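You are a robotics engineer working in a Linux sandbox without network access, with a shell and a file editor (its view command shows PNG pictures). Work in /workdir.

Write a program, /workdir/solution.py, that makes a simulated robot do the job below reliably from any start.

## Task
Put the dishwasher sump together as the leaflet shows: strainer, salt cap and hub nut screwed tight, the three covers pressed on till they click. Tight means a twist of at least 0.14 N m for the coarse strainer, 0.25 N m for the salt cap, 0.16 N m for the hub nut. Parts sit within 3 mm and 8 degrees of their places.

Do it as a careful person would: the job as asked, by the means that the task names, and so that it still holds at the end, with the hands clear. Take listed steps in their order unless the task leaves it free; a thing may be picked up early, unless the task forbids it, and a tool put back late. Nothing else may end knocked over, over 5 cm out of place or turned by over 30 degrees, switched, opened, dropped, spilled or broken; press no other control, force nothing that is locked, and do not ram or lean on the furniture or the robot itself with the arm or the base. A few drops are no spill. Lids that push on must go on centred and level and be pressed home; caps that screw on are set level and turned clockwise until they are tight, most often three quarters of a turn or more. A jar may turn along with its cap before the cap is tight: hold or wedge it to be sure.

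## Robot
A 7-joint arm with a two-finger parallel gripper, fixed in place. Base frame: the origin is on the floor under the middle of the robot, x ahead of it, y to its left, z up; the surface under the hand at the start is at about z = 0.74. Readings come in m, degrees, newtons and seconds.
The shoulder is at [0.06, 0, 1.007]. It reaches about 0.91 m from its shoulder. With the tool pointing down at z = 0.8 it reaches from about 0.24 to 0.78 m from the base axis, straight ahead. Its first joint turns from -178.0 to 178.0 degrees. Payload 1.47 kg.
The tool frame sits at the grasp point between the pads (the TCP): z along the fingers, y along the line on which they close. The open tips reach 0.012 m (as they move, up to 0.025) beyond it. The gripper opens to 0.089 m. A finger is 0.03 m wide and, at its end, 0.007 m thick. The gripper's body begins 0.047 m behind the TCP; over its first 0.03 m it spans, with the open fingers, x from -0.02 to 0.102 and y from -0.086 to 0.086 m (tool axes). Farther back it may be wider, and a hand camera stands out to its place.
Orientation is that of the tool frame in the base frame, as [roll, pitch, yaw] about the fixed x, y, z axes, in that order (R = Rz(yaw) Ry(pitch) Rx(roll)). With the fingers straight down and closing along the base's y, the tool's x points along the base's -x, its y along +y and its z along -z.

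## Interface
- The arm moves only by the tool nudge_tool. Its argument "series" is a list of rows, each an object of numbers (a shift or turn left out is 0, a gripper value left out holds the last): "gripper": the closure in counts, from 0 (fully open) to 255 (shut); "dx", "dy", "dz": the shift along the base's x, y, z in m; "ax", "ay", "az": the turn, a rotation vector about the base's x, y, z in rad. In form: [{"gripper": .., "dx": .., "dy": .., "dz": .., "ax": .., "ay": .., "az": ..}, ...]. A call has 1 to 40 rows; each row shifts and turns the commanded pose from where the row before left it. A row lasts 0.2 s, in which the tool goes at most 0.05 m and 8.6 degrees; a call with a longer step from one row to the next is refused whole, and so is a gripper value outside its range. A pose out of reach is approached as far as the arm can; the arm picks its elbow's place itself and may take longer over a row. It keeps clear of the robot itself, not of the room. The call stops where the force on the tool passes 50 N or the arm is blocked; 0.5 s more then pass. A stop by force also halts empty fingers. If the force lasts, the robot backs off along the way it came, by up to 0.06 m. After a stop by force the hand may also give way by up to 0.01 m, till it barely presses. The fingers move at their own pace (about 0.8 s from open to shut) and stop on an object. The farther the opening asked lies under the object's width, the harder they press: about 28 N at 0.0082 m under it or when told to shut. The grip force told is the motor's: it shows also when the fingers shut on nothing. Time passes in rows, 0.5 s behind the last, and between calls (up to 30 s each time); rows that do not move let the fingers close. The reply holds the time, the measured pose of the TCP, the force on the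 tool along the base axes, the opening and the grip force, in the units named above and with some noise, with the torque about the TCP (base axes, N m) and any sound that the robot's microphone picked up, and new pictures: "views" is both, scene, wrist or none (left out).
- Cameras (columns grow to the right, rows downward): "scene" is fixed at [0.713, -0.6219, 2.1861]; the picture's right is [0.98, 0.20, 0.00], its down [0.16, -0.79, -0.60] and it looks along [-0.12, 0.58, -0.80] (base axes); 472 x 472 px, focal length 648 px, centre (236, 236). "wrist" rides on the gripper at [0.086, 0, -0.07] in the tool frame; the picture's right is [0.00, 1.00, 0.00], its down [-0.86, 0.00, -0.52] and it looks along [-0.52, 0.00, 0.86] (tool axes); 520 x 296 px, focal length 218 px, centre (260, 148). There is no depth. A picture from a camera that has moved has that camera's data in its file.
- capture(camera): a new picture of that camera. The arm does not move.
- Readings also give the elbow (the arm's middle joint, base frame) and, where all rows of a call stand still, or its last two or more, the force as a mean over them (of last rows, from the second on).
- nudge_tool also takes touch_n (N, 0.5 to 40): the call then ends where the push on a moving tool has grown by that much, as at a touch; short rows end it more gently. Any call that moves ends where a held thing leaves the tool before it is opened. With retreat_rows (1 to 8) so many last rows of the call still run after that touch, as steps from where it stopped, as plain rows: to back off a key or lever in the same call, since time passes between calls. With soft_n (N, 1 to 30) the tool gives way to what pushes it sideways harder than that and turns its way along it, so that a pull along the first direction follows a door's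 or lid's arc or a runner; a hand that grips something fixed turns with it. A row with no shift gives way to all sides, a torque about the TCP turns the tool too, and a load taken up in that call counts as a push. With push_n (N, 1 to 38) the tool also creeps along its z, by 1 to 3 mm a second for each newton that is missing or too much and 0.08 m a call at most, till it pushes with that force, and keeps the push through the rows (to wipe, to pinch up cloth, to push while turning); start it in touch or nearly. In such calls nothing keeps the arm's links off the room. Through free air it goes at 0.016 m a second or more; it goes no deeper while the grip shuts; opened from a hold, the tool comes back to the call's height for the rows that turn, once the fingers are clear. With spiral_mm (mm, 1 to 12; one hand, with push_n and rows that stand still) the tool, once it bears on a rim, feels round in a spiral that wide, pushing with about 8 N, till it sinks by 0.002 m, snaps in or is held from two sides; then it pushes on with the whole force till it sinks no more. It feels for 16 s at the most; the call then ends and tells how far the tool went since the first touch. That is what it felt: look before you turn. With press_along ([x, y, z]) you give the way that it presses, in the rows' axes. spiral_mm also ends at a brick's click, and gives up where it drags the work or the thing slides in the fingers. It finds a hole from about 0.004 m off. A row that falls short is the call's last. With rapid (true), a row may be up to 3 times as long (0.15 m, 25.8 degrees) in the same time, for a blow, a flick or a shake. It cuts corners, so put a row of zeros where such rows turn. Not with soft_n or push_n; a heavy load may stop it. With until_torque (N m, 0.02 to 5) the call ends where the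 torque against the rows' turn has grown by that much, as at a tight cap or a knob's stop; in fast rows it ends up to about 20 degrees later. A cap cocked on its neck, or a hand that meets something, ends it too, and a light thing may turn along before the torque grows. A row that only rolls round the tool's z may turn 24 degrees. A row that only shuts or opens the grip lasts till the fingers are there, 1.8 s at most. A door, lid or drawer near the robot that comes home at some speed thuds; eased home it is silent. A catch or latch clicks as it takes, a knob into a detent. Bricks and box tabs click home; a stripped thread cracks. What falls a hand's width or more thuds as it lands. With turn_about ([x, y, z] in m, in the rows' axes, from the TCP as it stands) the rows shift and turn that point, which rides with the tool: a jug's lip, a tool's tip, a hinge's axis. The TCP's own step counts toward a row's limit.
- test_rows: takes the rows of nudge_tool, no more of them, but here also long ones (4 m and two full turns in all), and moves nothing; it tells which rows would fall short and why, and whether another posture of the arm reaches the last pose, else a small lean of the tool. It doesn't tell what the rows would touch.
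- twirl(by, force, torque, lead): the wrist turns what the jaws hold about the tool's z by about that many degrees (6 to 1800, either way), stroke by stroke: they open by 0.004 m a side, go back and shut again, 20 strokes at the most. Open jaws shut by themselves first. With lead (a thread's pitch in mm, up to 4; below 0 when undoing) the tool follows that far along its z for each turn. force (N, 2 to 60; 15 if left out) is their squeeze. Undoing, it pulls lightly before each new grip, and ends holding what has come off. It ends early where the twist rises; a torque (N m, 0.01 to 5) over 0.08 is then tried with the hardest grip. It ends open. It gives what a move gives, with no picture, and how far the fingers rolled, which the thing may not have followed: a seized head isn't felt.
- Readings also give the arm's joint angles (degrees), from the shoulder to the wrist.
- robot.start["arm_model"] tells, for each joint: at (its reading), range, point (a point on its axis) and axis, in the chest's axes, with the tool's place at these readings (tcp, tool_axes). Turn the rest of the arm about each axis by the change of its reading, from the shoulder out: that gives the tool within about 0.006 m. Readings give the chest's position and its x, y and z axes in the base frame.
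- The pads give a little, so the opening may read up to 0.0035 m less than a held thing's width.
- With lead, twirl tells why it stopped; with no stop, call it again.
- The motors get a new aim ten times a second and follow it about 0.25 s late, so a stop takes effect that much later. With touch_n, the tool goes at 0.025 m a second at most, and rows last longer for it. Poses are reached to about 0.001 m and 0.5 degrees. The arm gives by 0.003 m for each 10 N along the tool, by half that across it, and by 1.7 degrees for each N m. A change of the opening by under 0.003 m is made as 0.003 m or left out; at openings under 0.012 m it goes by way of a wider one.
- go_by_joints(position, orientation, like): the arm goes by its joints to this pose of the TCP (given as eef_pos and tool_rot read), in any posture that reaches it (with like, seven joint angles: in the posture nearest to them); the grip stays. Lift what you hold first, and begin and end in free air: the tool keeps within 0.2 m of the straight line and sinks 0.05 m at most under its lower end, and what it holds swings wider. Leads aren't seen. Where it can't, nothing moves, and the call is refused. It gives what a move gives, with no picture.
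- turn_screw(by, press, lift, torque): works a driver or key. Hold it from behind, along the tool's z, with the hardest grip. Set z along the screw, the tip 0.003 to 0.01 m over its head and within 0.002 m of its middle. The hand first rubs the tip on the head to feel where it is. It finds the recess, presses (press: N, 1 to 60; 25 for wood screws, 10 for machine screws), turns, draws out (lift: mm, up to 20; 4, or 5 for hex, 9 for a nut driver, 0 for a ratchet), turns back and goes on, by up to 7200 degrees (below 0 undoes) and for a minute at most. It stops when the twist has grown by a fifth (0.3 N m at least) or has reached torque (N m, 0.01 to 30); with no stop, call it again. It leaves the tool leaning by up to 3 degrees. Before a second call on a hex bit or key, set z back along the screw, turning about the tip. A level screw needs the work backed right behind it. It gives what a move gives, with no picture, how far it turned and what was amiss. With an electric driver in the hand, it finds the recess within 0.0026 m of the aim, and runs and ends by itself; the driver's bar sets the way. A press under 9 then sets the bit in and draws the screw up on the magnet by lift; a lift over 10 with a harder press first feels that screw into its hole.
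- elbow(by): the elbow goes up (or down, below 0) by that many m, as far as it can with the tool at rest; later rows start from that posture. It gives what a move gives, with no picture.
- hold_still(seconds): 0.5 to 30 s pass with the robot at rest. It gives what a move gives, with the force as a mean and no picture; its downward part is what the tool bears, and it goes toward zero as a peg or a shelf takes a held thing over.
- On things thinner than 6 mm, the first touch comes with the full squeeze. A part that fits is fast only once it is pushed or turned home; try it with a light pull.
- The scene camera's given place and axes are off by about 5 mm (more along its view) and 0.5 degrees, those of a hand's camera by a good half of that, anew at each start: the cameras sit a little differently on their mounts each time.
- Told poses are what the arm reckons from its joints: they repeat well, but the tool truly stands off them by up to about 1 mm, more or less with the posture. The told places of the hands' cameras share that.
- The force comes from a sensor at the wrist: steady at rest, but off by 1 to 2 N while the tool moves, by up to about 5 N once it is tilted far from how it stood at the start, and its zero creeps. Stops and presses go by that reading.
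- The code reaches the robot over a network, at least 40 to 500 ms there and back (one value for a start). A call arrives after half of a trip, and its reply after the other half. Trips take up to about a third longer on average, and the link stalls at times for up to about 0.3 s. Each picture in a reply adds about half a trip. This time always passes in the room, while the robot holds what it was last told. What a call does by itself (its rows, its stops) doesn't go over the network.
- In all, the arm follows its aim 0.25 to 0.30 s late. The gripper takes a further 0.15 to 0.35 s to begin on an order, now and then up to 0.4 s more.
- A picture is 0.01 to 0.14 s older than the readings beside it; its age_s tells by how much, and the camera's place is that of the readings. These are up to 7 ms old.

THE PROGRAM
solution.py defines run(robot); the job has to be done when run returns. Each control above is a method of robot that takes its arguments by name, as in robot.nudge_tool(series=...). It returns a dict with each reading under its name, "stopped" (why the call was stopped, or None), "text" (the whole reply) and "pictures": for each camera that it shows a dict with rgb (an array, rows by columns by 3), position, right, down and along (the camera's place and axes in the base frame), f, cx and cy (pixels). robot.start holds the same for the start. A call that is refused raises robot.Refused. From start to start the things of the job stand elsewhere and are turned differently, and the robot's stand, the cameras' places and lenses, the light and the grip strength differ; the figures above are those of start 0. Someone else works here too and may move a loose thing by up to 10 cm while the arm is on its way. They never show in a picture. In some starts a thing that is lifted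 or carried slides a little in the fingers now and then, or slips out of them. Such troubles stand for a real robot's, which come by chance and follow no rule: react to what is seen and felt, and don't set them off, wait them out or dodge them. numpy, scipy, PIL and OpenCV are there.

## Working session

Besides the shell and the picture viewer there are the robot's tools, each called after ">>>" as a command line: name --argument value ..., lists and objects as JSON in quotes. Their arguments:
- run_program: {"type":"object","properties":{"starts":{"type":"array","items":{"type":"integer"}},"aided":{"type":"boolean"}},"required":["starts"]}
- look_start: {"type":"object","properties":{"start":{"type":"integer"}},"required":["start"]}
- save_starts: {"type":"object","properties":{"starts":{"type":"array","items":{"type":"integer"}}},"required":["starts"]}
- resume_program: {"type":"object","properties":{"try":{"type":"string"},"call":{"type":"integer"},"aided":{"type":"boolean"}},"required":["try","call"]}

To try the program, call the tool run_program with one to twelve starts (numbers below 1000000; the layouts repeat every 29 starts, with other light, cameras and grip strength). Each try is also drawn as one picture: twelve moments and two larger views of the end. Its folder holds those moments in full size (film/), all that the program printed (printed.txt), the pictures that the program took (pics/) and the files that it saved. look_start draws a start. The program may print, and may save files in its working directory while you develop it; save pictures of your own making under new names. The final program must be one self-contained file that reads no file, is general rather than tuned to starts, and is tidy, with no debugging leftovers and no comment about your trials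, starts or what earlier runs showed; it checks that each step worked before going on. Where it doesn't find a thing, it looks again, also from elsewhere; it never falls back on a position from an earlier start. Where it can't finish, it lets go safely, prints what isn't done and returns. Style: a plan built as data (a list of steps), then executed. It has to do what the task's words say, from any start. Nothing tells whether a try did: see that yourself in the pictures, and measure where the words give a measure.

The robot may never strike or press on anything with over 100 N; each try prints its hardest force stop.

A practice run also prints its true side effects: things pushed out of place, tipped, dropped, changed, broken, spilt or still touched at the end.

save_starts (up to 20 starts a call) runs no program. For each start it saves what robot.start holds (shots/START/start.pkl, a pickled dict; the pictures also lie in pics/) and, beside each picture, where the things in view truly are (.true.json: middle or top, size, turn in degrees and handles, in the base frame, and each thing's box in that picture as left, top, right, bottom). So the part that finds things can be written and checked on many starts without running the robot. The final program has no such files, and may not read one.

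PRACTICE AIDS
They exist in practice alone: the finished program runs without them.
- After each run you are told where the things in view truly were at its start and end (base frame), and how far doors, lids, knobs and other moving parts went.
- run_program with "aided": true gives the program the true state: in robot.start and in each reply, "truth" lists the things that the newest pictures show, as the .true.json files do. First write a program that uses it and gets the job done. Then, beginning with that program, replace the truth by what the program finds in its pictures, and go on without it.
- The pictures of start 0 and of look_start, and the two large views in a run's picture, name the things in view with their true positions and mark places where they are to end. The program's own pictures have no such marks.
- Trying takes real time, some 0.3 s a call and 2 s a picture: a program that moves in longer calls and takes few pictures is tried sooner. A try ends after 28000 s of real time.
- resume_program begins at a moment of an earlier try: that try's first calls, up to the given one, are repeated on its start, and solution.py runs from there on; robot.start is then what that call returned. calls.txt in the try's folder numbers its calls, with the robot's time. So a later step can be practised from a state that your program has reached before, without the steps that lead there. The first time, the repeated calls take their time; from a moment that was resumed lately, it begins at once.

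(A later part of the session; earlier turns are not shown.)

>>> run_program --starts '[2]' --aided true

```text
start 2: the program ran to its end; ended at 20 s after 13 calls; force stops 0; side effects: none; picture: runs/004_start2/film.png
truly, at the start (base frame, m): dishwasher sump middle [0.512, 0.215, 0.811], turned -45.0 degrees; pump impeller middle [0.115, 0.465, 0.752], turned 104.0 degrees; mesh filter middle [0.35, 0.344, 0.771], turned -51.0 degrees; flood float middle [0.47, 0.439, 0.751], turned 125.0 degrees; salt cap seal middle [0.596, -0.035, 0.763], turned -52.0 degrees; bearing ring middle [0.647, -0.1, 0.763], turned -52.0 degrees; spray arm middle [0.754, -0.154, 0.761], turned -149.0 degrees; thrust washer middle [0.722, -0.042, 0.762], turned -52.0 degrees; valve cap middle [0.219, 0.466, 0.766], turned -45.0 degrees; pump cover middle [0.272, 0.413, 0.767], turned -45.0 degrees; coarse strainer middle [0.352, 0.168, 0.768], turned 36.0 degrees; float dome middle [0.335, 0.527, 0.772], turned -60.0 degrees; salt cap middle [0.491, 0.001, 0.751], turned 6.0 degrees; hub nut middle [0.733, 0.075, 0.762], turned 76.0 degrees; sump parts board middle [0.275, 0.409, 0.748], turned -45.0 degrees; sump leaflet middle [0.72, 0.422, 0.873], turned -47.0 degrees
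truly, at the end (base frame, m): dishwasher sump middle [0.512, 0.215, 0.811], turned -45.0 degrees; pump impeller middle [0.115, 0.465, 0.752], turned 104.0 degrees; mesh filter middle [0.35, 0.344, 0.771], turned -51.0 degrees; flood float middle [0.47, 0.439, 0.751], turned 125.0 degrees; salt cap seal middle [0.596, -0.035, 0.763], turned -52.0 degrees; bearing ring middle [0.647, -0.1, 0.763], turned -52.0 degrees; spray arm middle [0.754, -0.154, 0.761], turned -149.0 degrees; thrust washer middle [0.722, -0.042, 0.762], turned -52.0 degrees; valve cap middle [0.219, 0.466, 0.766], turned -45.0 degrees; pump cover middle [0.272, 0.413, 0.767], turned -45.0 degrees; coarse strainer middle [0.352, 0.168, 0.768], turned 36.0 degrees; float dome middle [0.335, 0.527, 0.772], turned -60.0 degrees; salt cap middle [0.491, 0.001, 0.751], turned 6.0 degrees; hub nut middle [0.733, 0.075, 0.762], turned 76.0 degrees; sump leaflet middle [0.72, 0.422, 0.873], turned -47.0 degrees; dishtowel middle [0.404, 0.625, 0.768], its own corners [[0.359, 0.608, 0.741], [0.338, 0.673, 0.766], [0.327, 0.638, 0.768], [0.516, 0.569, 0.754]], 16% lying open
36, 0.036, 0.028], 'yaw': -45.0, 'tilt': 0, 'foot_top_z': [0.752, 0.78]}, {'name': 'pump cover', 'centre': [0.272, 0.413, 0.767], 'size': [0.057, 0.057, 0.031], 'yaw': -45.0, 'tilt': 0, 'foot_top_z': [0.752, 0.783]}, {'name': 'coarse strainer', 'centre': [0.352, 0.168, 0.768], 'size': [0.05, 0.05, 0.056], 'yaw': 36.0, 'tilt': 0, 'foot_top_z': [0.74, 0.796]}, {'name': 'float dome', 'centre': [0.335, 0.527, 0.772], 'size': [0.053, 0.053, 0.04], 'yaw': -60.0, 'tilt': 0, 'foot_top_z': [0.752, 0.792]}, {'name': 'salt cap', 'centre': [0.491, 0.001, 0.751], 'size': [0.056, 0.056, 0.022], 'yaw': 6.0, 'tilt': 0, 'foot_top_z': [0.74, 0.762]}, {'name':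 'hub nut', 'centre': [0.733, 0.075, 0.762], 'size': [0.036, 0.036, 0.02], 'yaw': 76.0, 'tilt': 0, 'foot_top_z': [0.752, 0.772]}, {'name': 'sump leaflet', 'centre': [0.72, 0.422, 0.873], 'size': [0.42, 0.193, 0.265], 'yaw': -47.0, 'tilt': 0, 'foot_top_z': [0.74, 1.005]}, {'name': 'sump parts board', 'centre': [0.275, 0.409, 0.748], 'size': [0.24, 0.28, 0.017], 'yaw': -45.0, 'tilt': 0, 'foot_top_z': [0.74, 0.757]}]
go [0.6045 0.5194 1.0103] err [-0.0009 -0.0715  0.0034] 2.1 None [175.1, -62.0, -92.3, 72.1, -72.0, 76.3, -154.2] 4.9
go [0.6727 0.4462 1.0103] err [-0.068   0.0008  0.0039] 2.2 None [175.1, -61.9, -92.3, 71.9, -71.9, 76.3, -154.4] 6.0
go [0.7409 0.3731 1.0103] err [-0.1263  0.0682  0.0043] 2.23 None [175.2, -62.2, -92.6, 70.5, -71.9, 76.5, -155.5] 7.1
go [0.8091 0.2999 1.0103] err [-0.1565  0.113   0.0028] 1.86 None [175.3, -63.9, -93.3, 64.3, -71.3, 77.5, -161.8] 8.6
go [0.78   0.2728 0.9353] err [-0.0382  0.0403  0.0228] 0.52 None [172.1, -79.9, -78.1, 54.2, -90.4, 85.2, -175.3] 10.8
go [0.7118 0.346  0.9353] err [ 0.      0.0007 -0.0003] 0.3 None [170.5, -81.5, -79.5, 63.0, -91.1, 83.4, -168.3] 12.3
go [0.6436 0.4191 0.9353] err [ 0.     -0.0001  0.0006] 0.27 None [173.4, -80.0, -81.0, 71.7, -91.0, 83.0, -156.9] 14.1
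go [0.5754 0.4922 0.9353] err [ 0.0412 -0.045   0.0008] 0.36 None [175.4, -72.7, -90.1, 73.3, -82.4, 77.1, -153.2] 15.6
go [0.5651 0.4827 0.8655] err [ 0.0518 -0.0359  0.0703] 19.9 None [175.4, -72.7, -90.0, 73.2, -82.4, 77.1, -153.2] 16.7
go [0.6333 0.4095 0.8655] err [-0.016   0.0363  0.0693] 19.8 None [175.2, -72.8, -90.1, 73.5, -82.5, 77.1, -153.2] 17.8
go [0.7015 0.3364 0.8655] err [-0.0774  0.1003  0.0646] 18.7 None [175.1, -71.0, -93.1, 72.3, -78.9, 75.9, -154.4] 18.9
go [0.7697 0.2633 0.8655] err [-0.1212  0.1435  0.0534] 15.7 None [175.0, -73.4, -92.0, 67.3, -79.1, 79.7, -160.0] 20.2
```

```bash
cd /workdir; ls runs runs/*
```

```text
runs:
003_start2
004_start2

runs/003_start2:
pics

runs/004_start2:
calls.txt
film
film.png
log.pkl
pics
printed.txt
solution.py
```

```bash
cd /workdir; cut -c1-300 runs/004_start2/printed.txt | head -30; cat runs/004_start2/calls.txt | cut -c1-200; ls runs/004_start2/pics; python -c "
import cv2,numpy as np,glob
f=sorted(glob.glob('runs/004_start2/pics/*wrist.png'))
ims=[cv2.resize(cv2.rotate(cv2.imread(x),cv2.ROTATE_180),None,fx=1.8,fy=1.8,interpolation=cv2.INTER_CUBIC) for x in f]
ims=[ims[i] for i in (1,2,5,6,7,8)]
cv2.imwrite('v/a.png',np.vstack([np.hstack(ims[r*2:r*2+2]) for r in range(3)]))"
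```

```text
go [0.6002 0.3102 1.0201] err [-0.0003 -0.0006 -0.0002] 0.36 None [146.5, -29.6, -106.4, 101.5, -32.8, 47.5, -173.3] 2.8
clock: 2.8
eef_pos: [0.5999, 0.3096, 1.0199]
tool_rot: [-180.0, 24.7, -137.2]
contact_force: [0.0, -0.3, -0.7]
ft_torque: [0.07, -0.02, 0.02]
gripper_width: 0.0887
grasp_force: 0.1
joint angles: [146.5, -29.6, -106.4, 101.5, -32.8, 47.5, -173.3]
elbow: [0.2192, -0.0452, 1.2551]
joints allow a turn about the tool's z of: [360.0, -10.0]
chest position: [0.0, 0.0, 1.007]
chest axes: [[1.0, 0.0, 0.0], [0.0, 1.0, 0.0], [0.0, 0.0, 1.0]]
[{'name': 'dishwasher sump', 'centre': [0.512, 0.215, 0.811], 'size': [0.3, 0.21, 0.142], 'yaw': -45.0, 'tilt': 0, 'foot_top_z': [0.74, 0.882]}, {'name': 'pump impeller', 'centre': [0.115, 0.465, 0.752], 'size': [0.04, 0.04, 0.024], 'yaw': 104.0, 'tilt': 0, 'foot_top_z': [0.74, 0.764]}, {'name': 'me
go [0.6045 0.5194 1.0103] err [-0.0009 -0.0715  0.0034] 2.1 None [175.1, -62.0, -92.3, 72.1, -72.0, 76.3, -154.2] 4.9
go [0.6727 0.4462 1.0103] err [-0.068   0.0008  0.0039] 2.2 None [175.1, -61.9, -92.3, 71.9, -71.9, 76.3, -154.4] 6.0
go [0.7409 0.3731 1.0103] err [-0.1263  0.0682  0.0043] 2.23 None [175.2, -62.2, -92.6, 70.5, -71.9, 76.5, -155.5] 7.1
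go [0.8091 0.2999 1.0103] err [-0.1565  0.113   0.0028] 1.86 None [175.3, -63.9, -93.3, 64.3, -71.3, 77.5, -161.8] 8.6
go [0.78   0.2728 0.9353] err [-0.0382  0.0403  0.0228] 0.52 None [172.1, -79.9, -78.1, 54.2, -90.4, 85.2, -175.3] 10.8
go [0.7118 0.346  0.9353] err [ 0.      0.0007 -0.0003] 0.3 None [170.5, -81.5, -79.5, 63.0, -91.1, 83.4, -168.3] 12.3
go [0.6436 0.4191 0.9353] err [ 0.     -0.0001  0.0006] 0.27 None [173.4, -80.0, -81.0, 71.7, -91.0, 83.0, -156.9] 14.1
go [0.5754 0.4922 0.9353] err [ 0.0412 -0.045   0.0008] 0.36 None [175.4, -72.7, -90.1, 73.3, -82.4, 77.1, -153.2] 15.6
go [0.5651 0.4827 0.8655] err [ 0.0518 -0.0359  0.0703] 19.9 None [175.4, -72.7, -90.0, 73.2, -82.4, 77.1, -153.2] 16.7
go [0.6333 0.4095 0.8655] err [-0.016   0.0363  0.0693] 19.8 None [175.2, -72.8, -90.1, 73.5, -82.5, 77.1, -153.2] 17.8
go [0.7015 0.3364 0.8655] err [-0.0774  0.1003  0.0646] 18.7 None [175.1, -71.0, -93.1, 72.3, -78.9, 75.9, -154.4] 18.9
go [0.7697 0.2633 0.8655] err [-0.1212  0.1435  0.0534] 15.7 None [175.0, -73.4, -92.0, 67.3, -79.1, 79.7, -160.0] 20.2
1 2.8 s nudge_tool
2 4.9 s nudge_tool
3 6.0 s nudge_tool
4 7.1 s nudge_tool
5 8.6 s nudge_tool
6 10.8 s nudge_tool
7 12.3 s nudge_tool
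8 14.1 s nudge_tool
9 15.6 s nudge_tool
10 16.7 s nudge_tool
11 17.8 s nudge_tool
12 18.9 s nudge_tool
13 20.2 s nudge_tool
000_scene.json
000_scene.png
000_wrist.json
000_wrist.png
001_wrist.json
001_wrist.png
002_wrist.json
002_wrist.png
003_wrist.json
003_wrist.png
005_wrist.json
005_wrist.png
006_wrist.json
006_wrist.png
007_wrist.json
007_wrist.png
008_wrist.json
008_wrist.png
010_wrist.json
010_wrist.png
011_wrist.json
011_wrist.png
012_wrist.json
012_wrist.png
013_wrist.json
013_wrist.png
015_wrist.json
015_wrist.png
016_wrist.json
016_wrist.png
```

View /workdir/v/a.png

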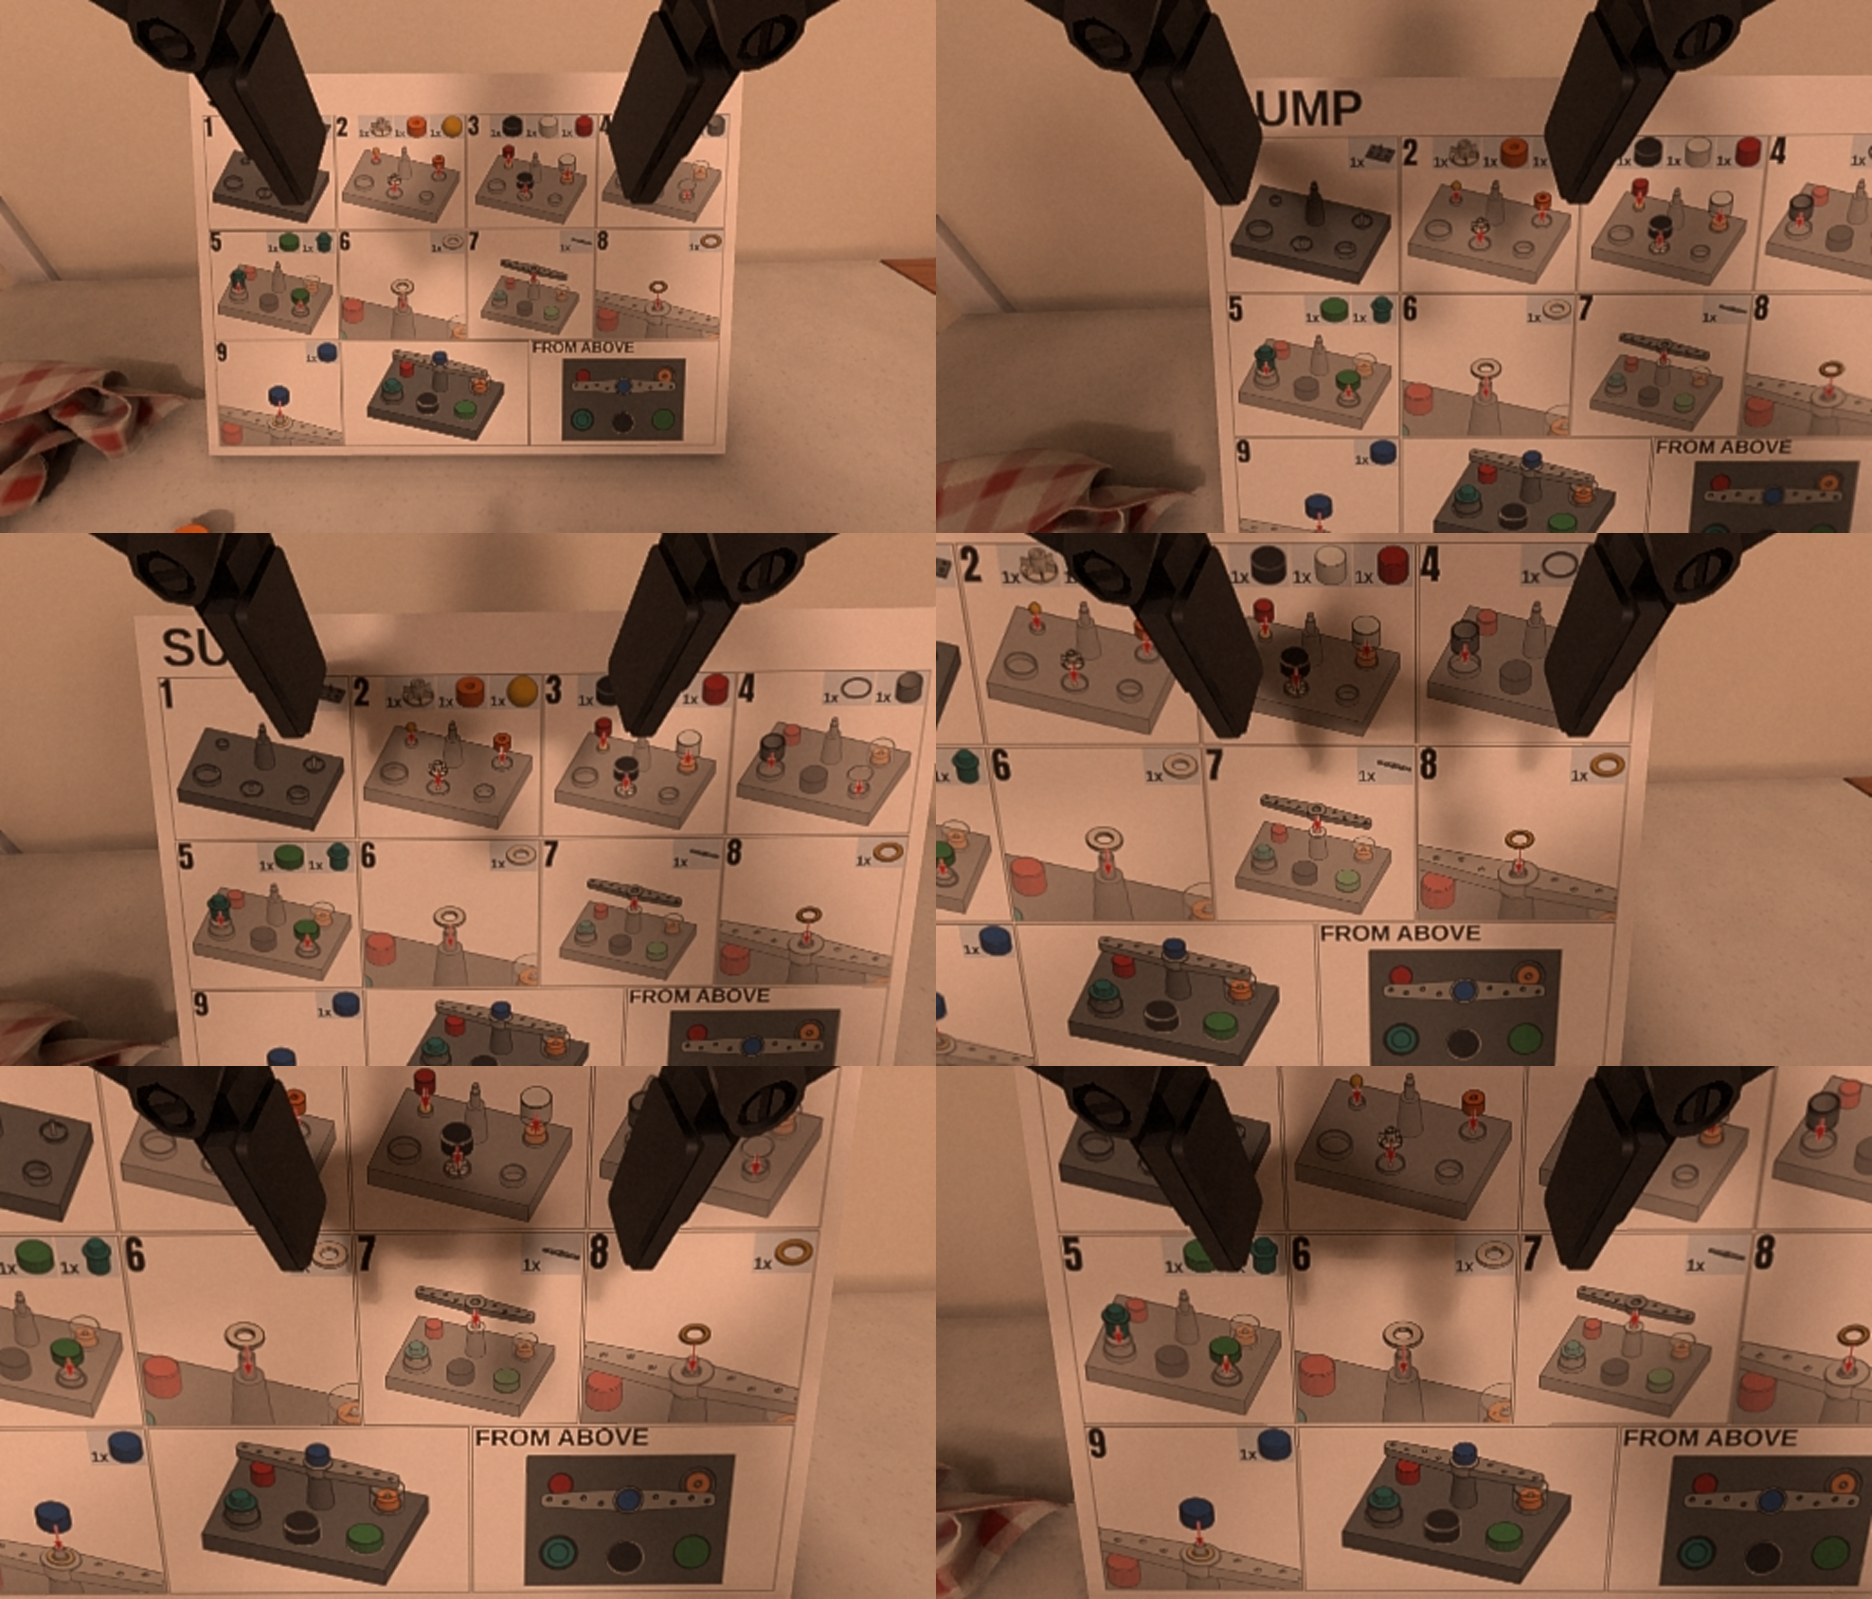

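View /workdir/runs/004_start2/film.png

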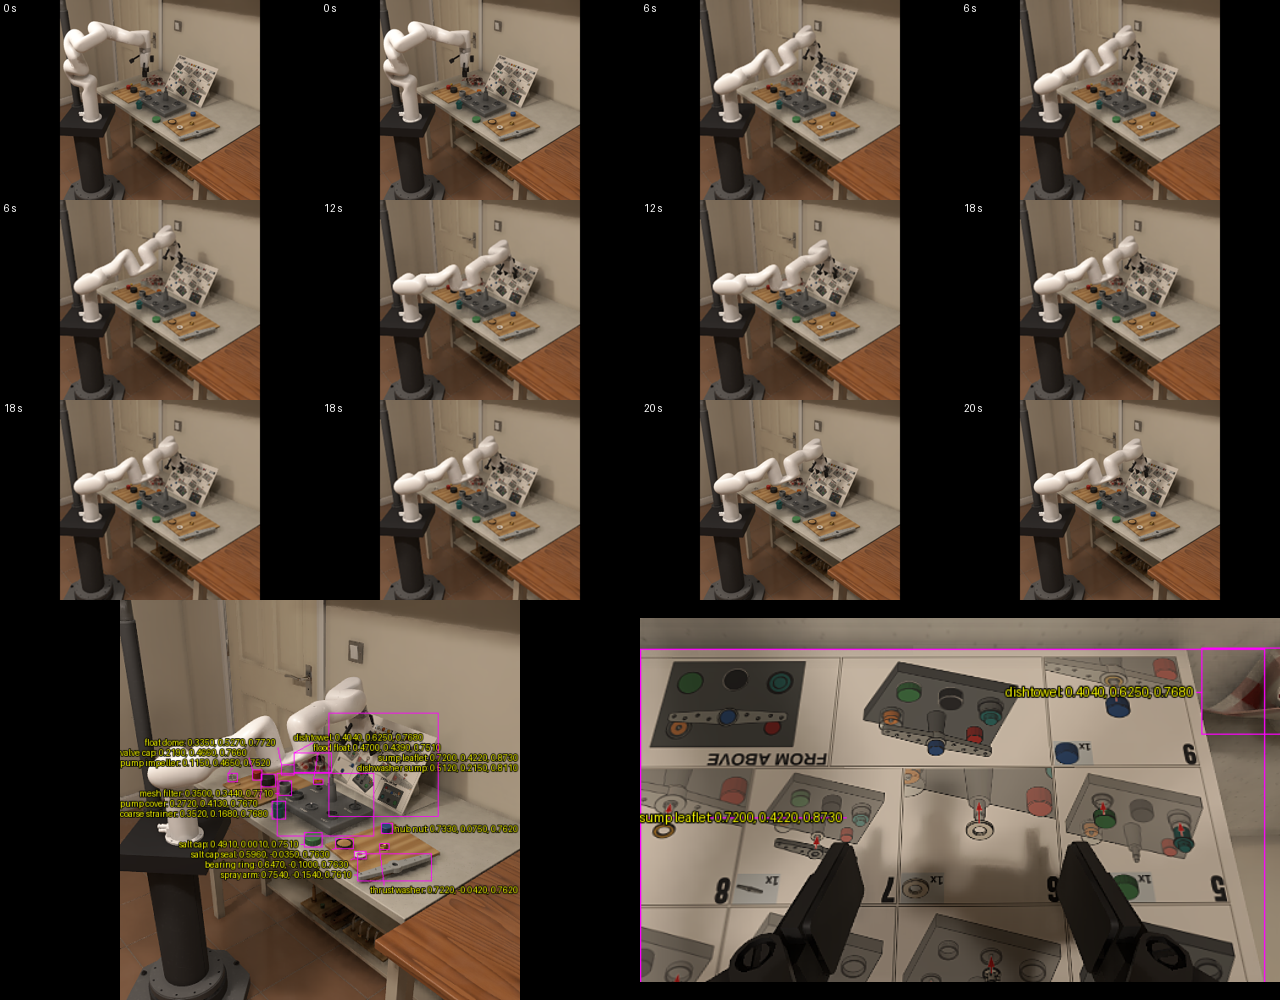

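```bash
cd /workdir; python -c "
import cv2,numpy as np
ims=[cv2.imread(f'shots/{i}/pics/000_wrist.png') for i in range(24)]
for j,i in enumerate(ims): cv2.putText(i,str(j),(5,25),0,0.8,(0,255,255),2)
cv2.imwrite('v/a.png',cv2.resize(np.vstack([np.hstack(ims[r*4:r*4+4]) for r in range(6)]),None,fx=0.9,fy=0.9,interpolation=cv2.INTER_AREA))
"; python - <<'E'
import json,pickle,numpy as np
from scipy.spatial.transform import Rotation as Rot
for s in range(29,40):
    o=[]
    for q in (s,s-29):
        T={t['name']:t for c in('scene','wrist') for t in json.load(open(f'/workdir/shots/{q}/pics/000_{c}.true.json'))['things']};o.append(T)
    print(s,[n for n in o[0] if n in o[1] and (o[0][n]['centre']!=o[1][n]['centre'] or o[0][n]['tilt']!=o[1][n]['tilt'])],[(n,o[0][n]['centre'],o[0][n]['tilt']) for n in o[0] if n not in o[1] and 'ball' in n])
for s in range(6):
    d=pickle.load(open(f'/workdir/shots/{s}/start.pkl','rb'));R=Rot.from_euler('xyz',d['tool_rot'],degrees=True).as_matrix();w=d['pictures']['wrist']
    print(np.round(R.T@(w['position']-d['eef_pos']),4),np.round(R.T@w['right'],4),np.round(R.T@w['along'],4),d['pictures']['scene']['f'],d['pictures']['scene']['rgb'].shape)
E
```

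```text
29 [] []
30 [] [('valve ball', [0.46, 0.552, 0.762], 0)]
31 [] [('valve ball', [0.232, 0.53, 0.762], 0)]
32 [] []
33 [] []
34 [] []
35 [] []
36 [] []
37 [] []
38 [] []
39 [] []
[ 0.0871 -0.001  -0.0715] [ 5.0e-04  1.0e+00 -1.3e-03] [-0.5168  0.0014  0.8562] 648.4 (472, 472, 3)
[ 0.0869 -0.0011 -0.0714] [-5.e-04  1.e+00  0.e+00] [-5.162e-01 -2.000e-04  8.565e-01] 648.4 (472, 472, 3)
[ 0.0859  0.001  -0.0715] [7.e-04 1.e+00 6.e-04] [-5.165e-01 -1.000e-04  8.563e-01] 648.4 (472, 472, 3)
[ 0.087  -0.0005 -0.0714] [-6.e-04  1.e+00  9.e-04] [-0.517  -0.0011  0.856 ] 648.4 (472, 472, 3)
[ 0.0857 -0.0011 -0.0714] [1.2e-03 1.0e+00 1.0e-04] [-5.160e-01  5.000e-04  8.566e-01] 648.4 (472, 472, 3)
[ 0.0855  0.0012 -0.0716] [-1.e-04  1.e+00 -3.e-04] [-5.177e-01  2.000e-04  8.556e-01] 648.4 (472, 472, 3)
```

View /workdir/v/a.png

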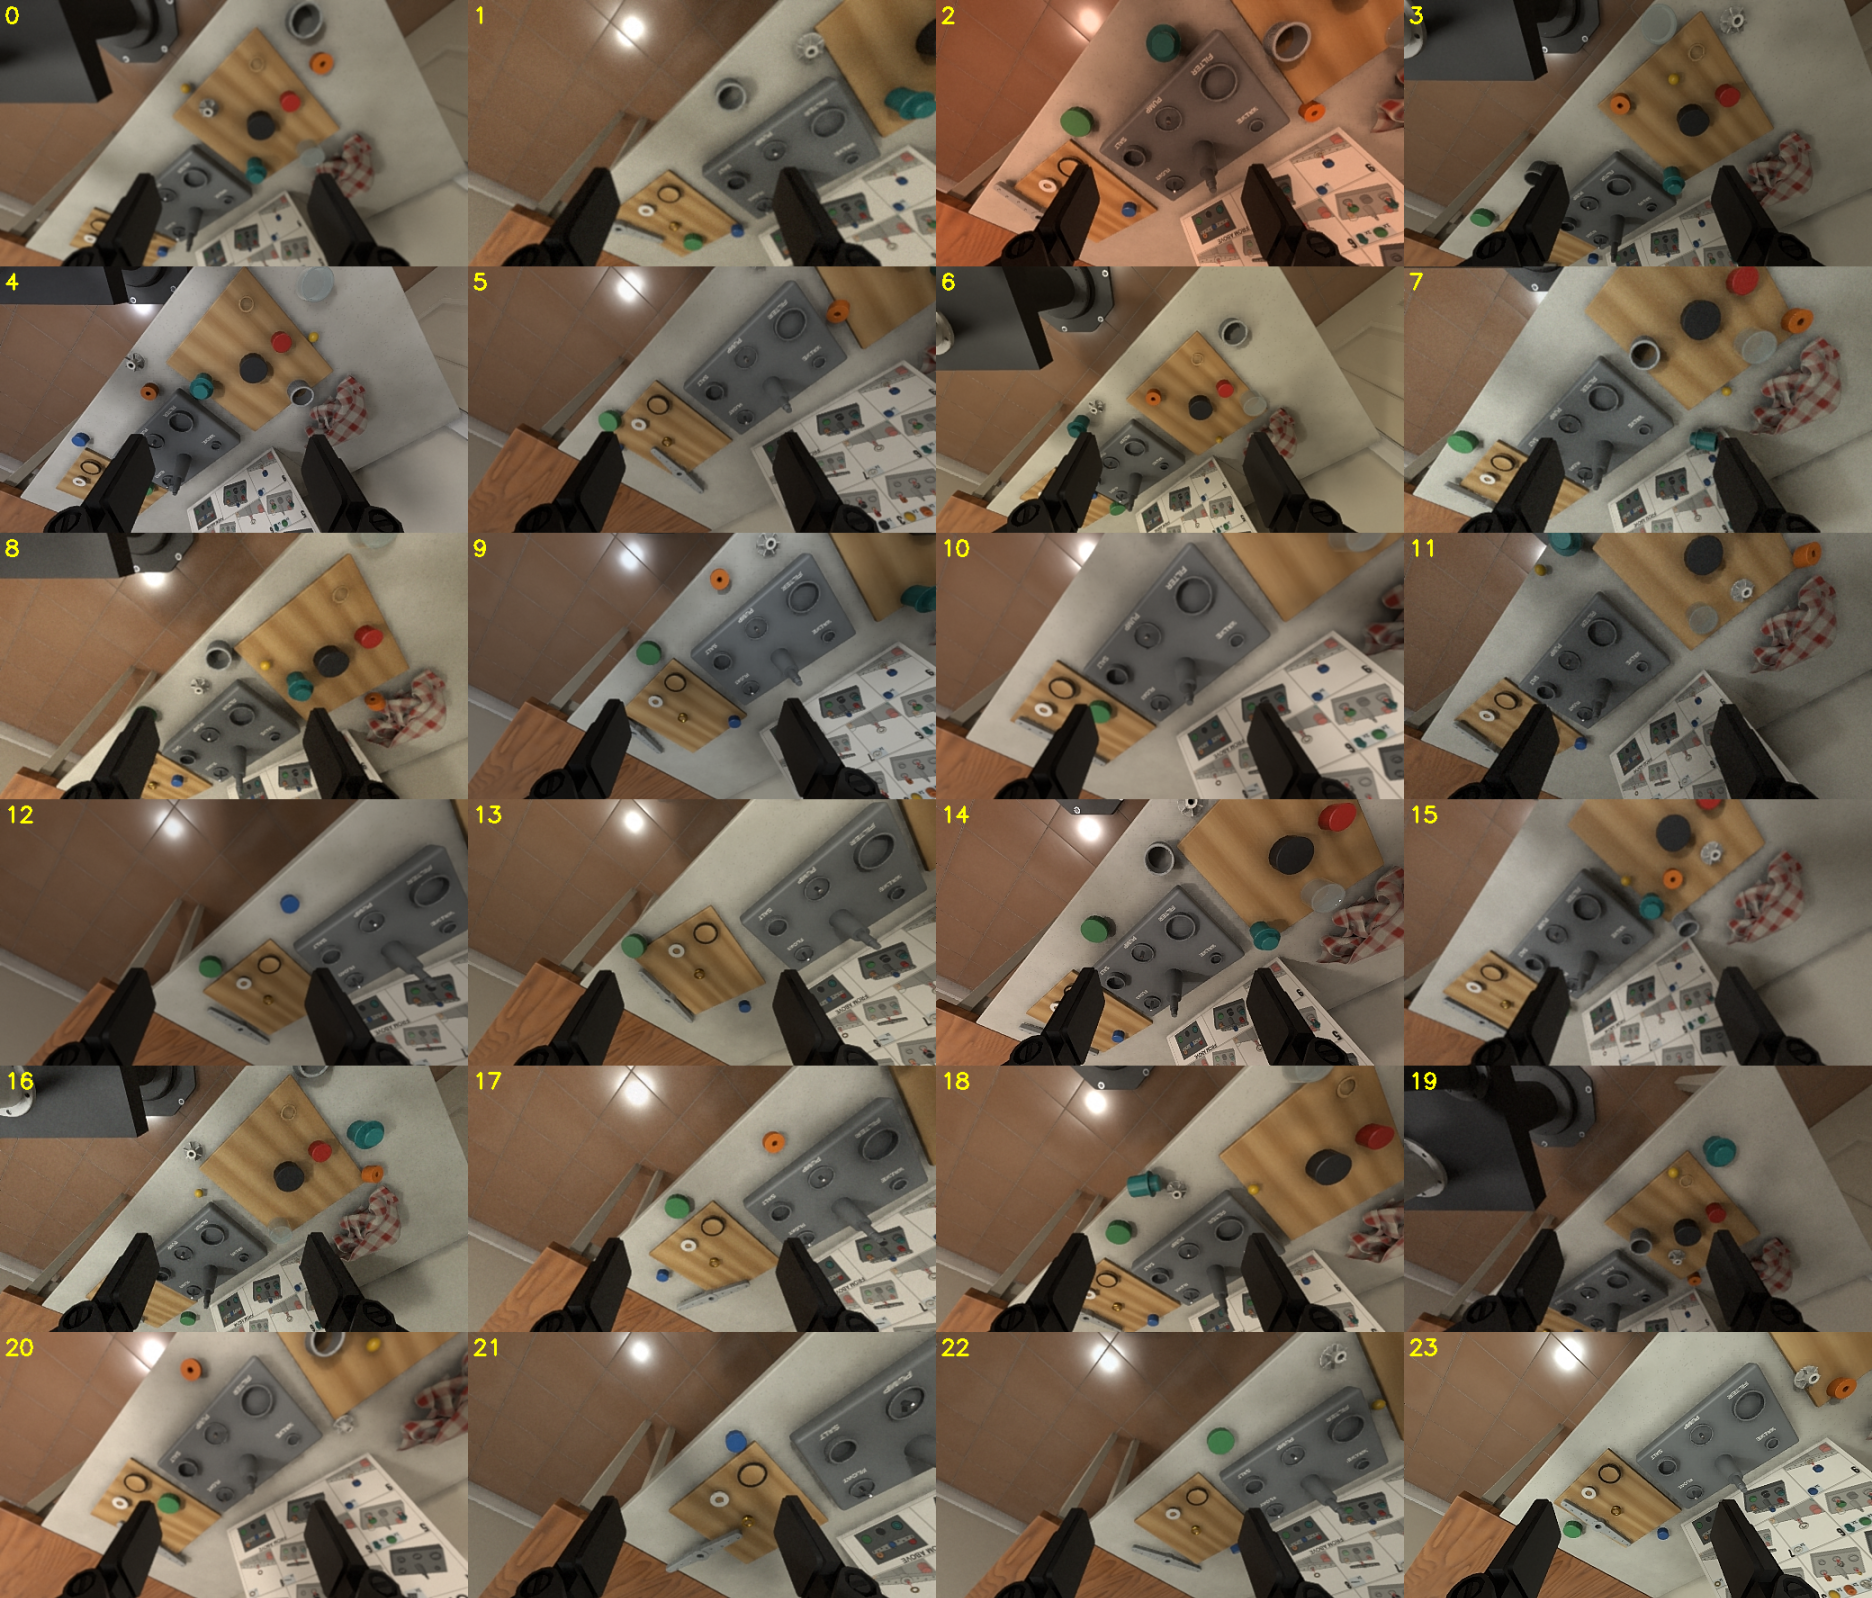

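```bash
cd /workdir; cat > dev/base0.py <<'E'
import numpy as np, pickle, cv2
from scipy.spatial.transform import Rotation as Rot
def rpyR(r): return Rot.from_euler('xyz',r,degrees=True).as_matrix()
def Rz(d): return Rot.from_euler('z',d,degrees=True).as_matrix()
def Ry(d): return Rot.from_euler('y',d,degrees=True).as_matrix()
def Rx(d): return Rot.from_euler('x',d,degrees=True).as_matrix()
DOWN=np.diag([1.,-1,-1])
CAM=np.array([0.086,0,-0.07]); ALONG=np.array([-.517,0,.856])
class Kin:
    def __init__(s,st):
        m=st['arm_model']; c=np.array(st['chest position'])
        s.q0=np.array(m['at']); s.pt=np.array(m['point'])+c; s.ax=np.array(m['axis']); s.ax/=np.linalg.norm(s.ax,axis=1)[:,None]
        s.tcp=np.array(m['tcp'])+c; s.R0=rpyR(st['tool_rot']); s.lim=np.array(m['range'])
    def fk(s,q):
        R=np.eye(3);t=np.zeros(3);P=[];Ax=[]
        for p,a,d in zip(s.pt,s.ax,np.radians(q-s.q0)):
            P.append(R@p+t);Ax.append(R@a)
            r=cv2.Rodrigues(a*d)[0]; t=t+R@(p-r@p); R=R@r
        return R@s.tcp+t,R@s.R0,np.array(P),np.array(Ax)
    def ik(s,p,R):
        az=np.degrees(np.arctan2(p[1],p[0]-.06)); psi=np.degrees(np.arctan2(-R[0,1]*-1,-R[1,1]))
        psi=np.degrees(np.arctan2(R[0,1],-R[1,1]))
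        q=np.array([az,20,0,90,0,70,(az-psi+180)%360-180.])
        for i in range(60):
            t,Q,P,Ax=s.fk(q); e=np.r_[p-t,0.2*cv2.Rodrigues(R@Q.T)[0].ravel()]
            if np.linalg.norm(e)<2e-4: return q
            J=np.vstack([np.cross(Ax,t-P).T,0.2*Ax.T]);J[:,2]=0
            dq=np.degrees(J.T@np.linalg.solve(J@J.T+1e-4*np.eye(6),e)); q=np.clip(q+dq*min(1,20/np.abs(dq).max()),s.lim[:,0],s.lim[:,1])
        return None
class A:
    def __init__(s,robot):
        s.r=robot; s.last=robot.start; s.log=[]; s.k=Kin(robot.start)
    def note(s,o):
        s.last=o; return o
    @property
    def p(s): return np.array(s.last['eef_pos'])
    @property
    def R(s): return rpyR(s.last['tool_rot'])
    def rep(s,w,p,R,o):
        print(w,np.round(p,4),'err',np.round(1000*(np.array(o['eef_pos'])-p),1),round(np.degrees(Rot.from_matrix(R@rpyR(o['tool_rot']).T).magnitude()),2),o['stopped'],o['joint angles'],o['clock'])
    def go(s,p,R,step=0.04,g=None,**k):
        p=np.array(p,float)
        d=p-s.p; rv=Rot.from_matrix(R@s.R.T).as_rotvec()
        n=int(max(1,np.ceil(np.linalg.norm(d)/step),np.ceil(np.degrees(np.linalg.norm(rv))/8)))
        row=dict(zip(('dx','dy','dz','ax','ay','az'),map(float,[*(d/n),*(rv/n)])))
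        if g is not None: row['gripper']=g
        o=s.note(s.r.nudge_tool(series=[row]*n+[{}],**k)); s.rep('go',p,R,o)
        return o
    def jgo(s,p,R):
        q=s.k.ik(np.array(p),R)
        if q is None: print('no ik',p); return None
        try: o=s.note(s.r.go_by_joints(position=list(map(float,p)),orientation=list(map(float,Rot.from_matrix(R).as_euler('xyz',degrees=True))),like=list(map(float,q))))
        except s.r.Refused as e: print('refused',e); return None
        s.rep('jgo',p,R,o); return o
    def look(s,target,dist,yaw,pitch=0,tag='',off=0.,safe=0.99):
        R=Rz(yaw)@Ry(pitch)@DOWN
        c=np.array(target)-dist*(R@Ry(off)@ALONG); p=c-R@CAM
        if s.k.ik(p,R) is None: print('skip',tag); return
        if np.degrees(Rot.from_matrix(R@s.R.T).magnitude())>40 or np.linalg.norm(p-s.p)>0.12:
            if s.p[2]<safe-.01: s.go([*s.p[:2],safe],s.R)
            if s.jgo([*p[:2],max(safe,p[2])],R) is None: return
        o=s.go(p,R,views='wrist'); o['tag']=tag; s.log.append(o); return o
def truth(o): return {t['name']:t for t in o['truth']}
E
cat dev/base0.py > solution.py; cat >> solution.py <<'E'
def run(robot):
    a=A(robot); T=truth(robot.start); S=T['dishwasher sump']; Q=Rz(S['yaw'])
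    W=lambda x,y,z:np.array([*S['centre'][:2],0])+Q@np.array([x,y,z])
    y0=S['yaw']+90
    for yaw in (0,70,140,-70,-140):
        a.look(W(0,0,0.78),0.30,y0+yaw,0,'sump',off=-8)
    for yaw in (0,100,-100):
        for n,x,y in (('filter',-.105,-.045),('pump',0,-.045),('salt',.105,-.045),('float',.105,.06),('valve',-.105,.06)):
            a.look(W(x,y,0.785),0.165,y0+yaw,0,n,off=-5)
        a.look(W(0,0.045,0.86),0.15,y0+yaw,0,'tower',off=-5)
    for n,t in T.items():
        if 'sump' in n or 'board' in n: continue
        c=np.array(t['centre']); az=np.degrees(np.arctan2(c[1],c[0]-.06))
        far=np.hypot(c[0]-.06,c[1])>0.66
        a.look(c,0.15,az,-25 if far else 0,n,off=-5)
        if not far: a.look(c,0.15,az,20,n,off=-5)
    pickle.dump(a.log,open('log.pkl','wb'))
E
```

```text
(no output)
```

>>> run_program --starts '[14]' --aided true

```text
start 14: the program ran to its end; ended at 155 s after 89 calls; force stops 0; side effects: none; picture: runs/005_start14/film.png
truly, at the start (base frame, m): dishwasher sump middle [0.512, 0.356, 0.811], turned -45.0 degrees; valve ball middle [0.022, 0.653, 0.75], turned 128.0 degrees; pump impeller middle [0.206, 0.405, 0.752], turned 72.0 degrees; mesh filter middle [0.286, 0.355, 0.759], turned 96.0 degrees; flood float middle [0.15, 0.506, 0.763], turned -67.0 degrees; salt cap seal middle [0.613, 0.13, 0.763], turned -47.0 degrees; bearing ring middle [0.669, 0.069, 0.763], turned -47.0 degrees; spray arm middle [0.84, 0.023, 0.755], turned 59.0 degrees; thrust washer middle [0.739, 0.134, 0.762], turned -47.0 degrees; valve cap middle [0.227, 0.623, 0.766], turned -45.0 degrees; pump cover middle [0.28, 0.57, 0.767], turned -45.0 degrees; coarse strainer middle [0.43, 0.56, 0.78], turned 37.0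 degrees; float dome middle [0.347, 0.644, 0.772], turned -96.0 degrees; salt cap middle [0.431, 0.215, 0.751], turned 126.0 degrees; hub nut middle [0.803, 0.214, 0.762], turned 124.0 degrees; sump parts board middle [0.283, 0.566, 0.748], turned -45.0 degrees
truly, at the end (base frame, m): dishwasher sump middle [0.512, 0.356, 0.811], turned -45.0 degrees; valve ball middle [0.022, 0.653, 0.75], turned 128.0 degrees; pump impeller middle [0.206, 0.405, 0.752], turned 72.0 degrees; mesh filter middle [0.286, 0.355, 0.759], turned 96.0 degrees; flood float middle [0.15, 0.506, 0.763], turned -67.0 degrees; salt cap seal middle [0.613, 0.13, 0.763], turned -47.0 degrees; bearing ring middle [0.669, 0.069, 0.763], turned -47.0 degrees; spray arm middle [0.84, 0.023, 0.755], turned 59.0 degrees; thrust washer middle [0.739, 0.134, 0.762], turned -47.0 degrees; valve cap middle [0.227, 0.623, 0.766], turned -45.0 degrees; pump cover middle [0.28, 0.57, 0.767], turned -45.0 degrees; coarse strainer middle [0.387, 0.615, 0.78], turned 28.0 degrees; float dome middle [0.346, 0.645, 0.772], turned -95.0 degrees; salt cap middle [0.431, 0.215, 0.751], turned 126.0 degrees; hub nut middle [0.803, 0.214, 0.762], turned 124.0 degrees; spray arm board middle [0.734, 0.139, 0.752], turned -47.0 degrees
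 -0.3  0.5] 0.3 None [8.0, 37.7, -1.9, 89.4, 1.4, 53.2, -0.8] 115.6
go [0.6887 0.0712 0.8102] err [ 0.3  0.5 -0.1] 0.48 None [6.9, 70.3, -1.5, 30.5, 1.4, 98.9, -0.1] 117.3
go [0.689  0.0717 0.99  ] err [  -2.5   -1.2 -144.7] 0.2 None [6.6, 74.8, -1.4, 16.5, 1.3, 108.1, 0.0] 118.5
jgo [0.8206 0.0224 0.99  ] err [-0.1 -0.1 -0.3] 0.3 None [2.9, 42.8, -2.1, 60.8, 1.7, 51.8, -0.8] 120.4
go [0.8206 0.0224 0.8024] err [-0.5  0.4  0.3] 0.14 None [2.7, 53.6, -1.4, 73.5, 2.2, 27.8, -1.3] 122.3
go [0.8201 0.0228 0.99  ] err [ 0.5 -0.1  0.7] 0.1 None [2.7, 42.3, -1.7, 61.5, 1.6, 51.0, -0.7] 124.3
jgo [0.72   0.1302 0.99  ] err [-0.1 -0.   0.5] 0.26 None [10.2, 21.7, 1.2, 93.9, -0.8, 39.4, 0.8] 125.7
go [0.72   0.1302 0.8094] err [-0.2  0.1 -0.4] 0.31 None [10.1, 36.9, 1.1, 102.5, -1.2, 15.8, 0.6] 127.5
go [0.7198 0.1303 0.99  ] err [ 0.2 -0.2  0.1] 0.0 None [9.6, 21.8, 1.8, 93.8, -0.7, 39.5, 0.2] 129.4
jgo [0.2276 0.6254 0.99  ] err [-0.8  0.2  0.4] 0.38 None [74.2, 38.1, 1.6, 59.4, -1.3, 82.6, 0.5] 131.4
go [0.2276 0.6254 0.8172] err [ 0.8 -0.2 -0.4] 0.56 None [72.8, 43.8, 2.8, 78.7, -1.8, 57.5, 1.1] 133.2
skip valve cap
go [0.2809 0.5723 0.8182] err [-0.1 -0.2  0. ] 0.25 None [68.1, 36.7, 1.1, 90.5, -1.0, 52.7, 0.5] 134.5
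go [0.2871 0.5885 0.8142] err [0.1 0.7 0.4] 0.23 None [68.5, 70.3, 1.3, 29.8, -1.0, 99.9, 0.1] 136.0
go [0.2872 0.5892 0.99  ] err [ 1.000e-01 -1.300e+00 -1.516e+02] 0.2 None [68.7, 72.6, 0.8, 21.6, -0.6, 105.6, 0.0] 137.1
jgo [0.4193 0.5438 0.99  ] err [-0.5 -0.3  0.1] 0.21 None [58.1, 17.6, -1.7, 99.9, 0.4, 37.5, 0.0] 139.4
go [0.4193 0.5438 0.8274] err [0.7 0.5 0.7] 0.44 None [56.0, 31.5, 0.5, 108.1, 0.7, 15.3, -1.1] 141.2
go [0.3391 0.6263 0.8194] err [-0.2  1.4  3.4] 0.83 None [65.5, 37.6, 0.6, 98.5, -3.4, 18.9, 2.9] 142.7
go [0.3389 0.6277 0.99  ] err [-0.1 -1.4 -3.8] 0.58 None [63.6, 24.6, 3.1, 90.2, -2.5, 40.4, 1.8] 144.5
jgo [0.4331 0.2162 0.99  ] err [ 0.3 -0.4  0.6] 0.41 None [31.8, -8.4, -1.7, 122.3, -0.3, 65.7, 0.2] 146.1
go [0.4331 0.2162 0.8022] err [-0.9  0.3 -0.5] 0.52 None [30.9, 9.3, -0.8, 136.3, 0.4, 34.9, -0.2] 147.9
go [0.4481 0.2249 0.7982] err [0.6 0.4 0.3] 0.4 None [30.7, 24.5, -0.6, 112.0, 0.1, 63.2, -0.3] 149.3
go [0.4487 0.2253 0.99  ] err [-0.2 -0.8 -0.3] 0.14 None [29.9, 11.7, 0.2, 96.8, -0.2, 91.1, -0.1] 151.2
jgo [0.7844 0.2086 0.99  ] err [-0.1 -0.5 -0.1] 0.63 None [16.2, 40.8, -0.2, 63.7, 0.4, 51.0, -0.4] 152.8
go [0.7844 0.2086 0.8094] err [-0.2  0.2 -0.5] 0.67 None [16.3, 51.3, -0.3, 76.9, 0.0, 26.2, -0.1] 154.6
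```

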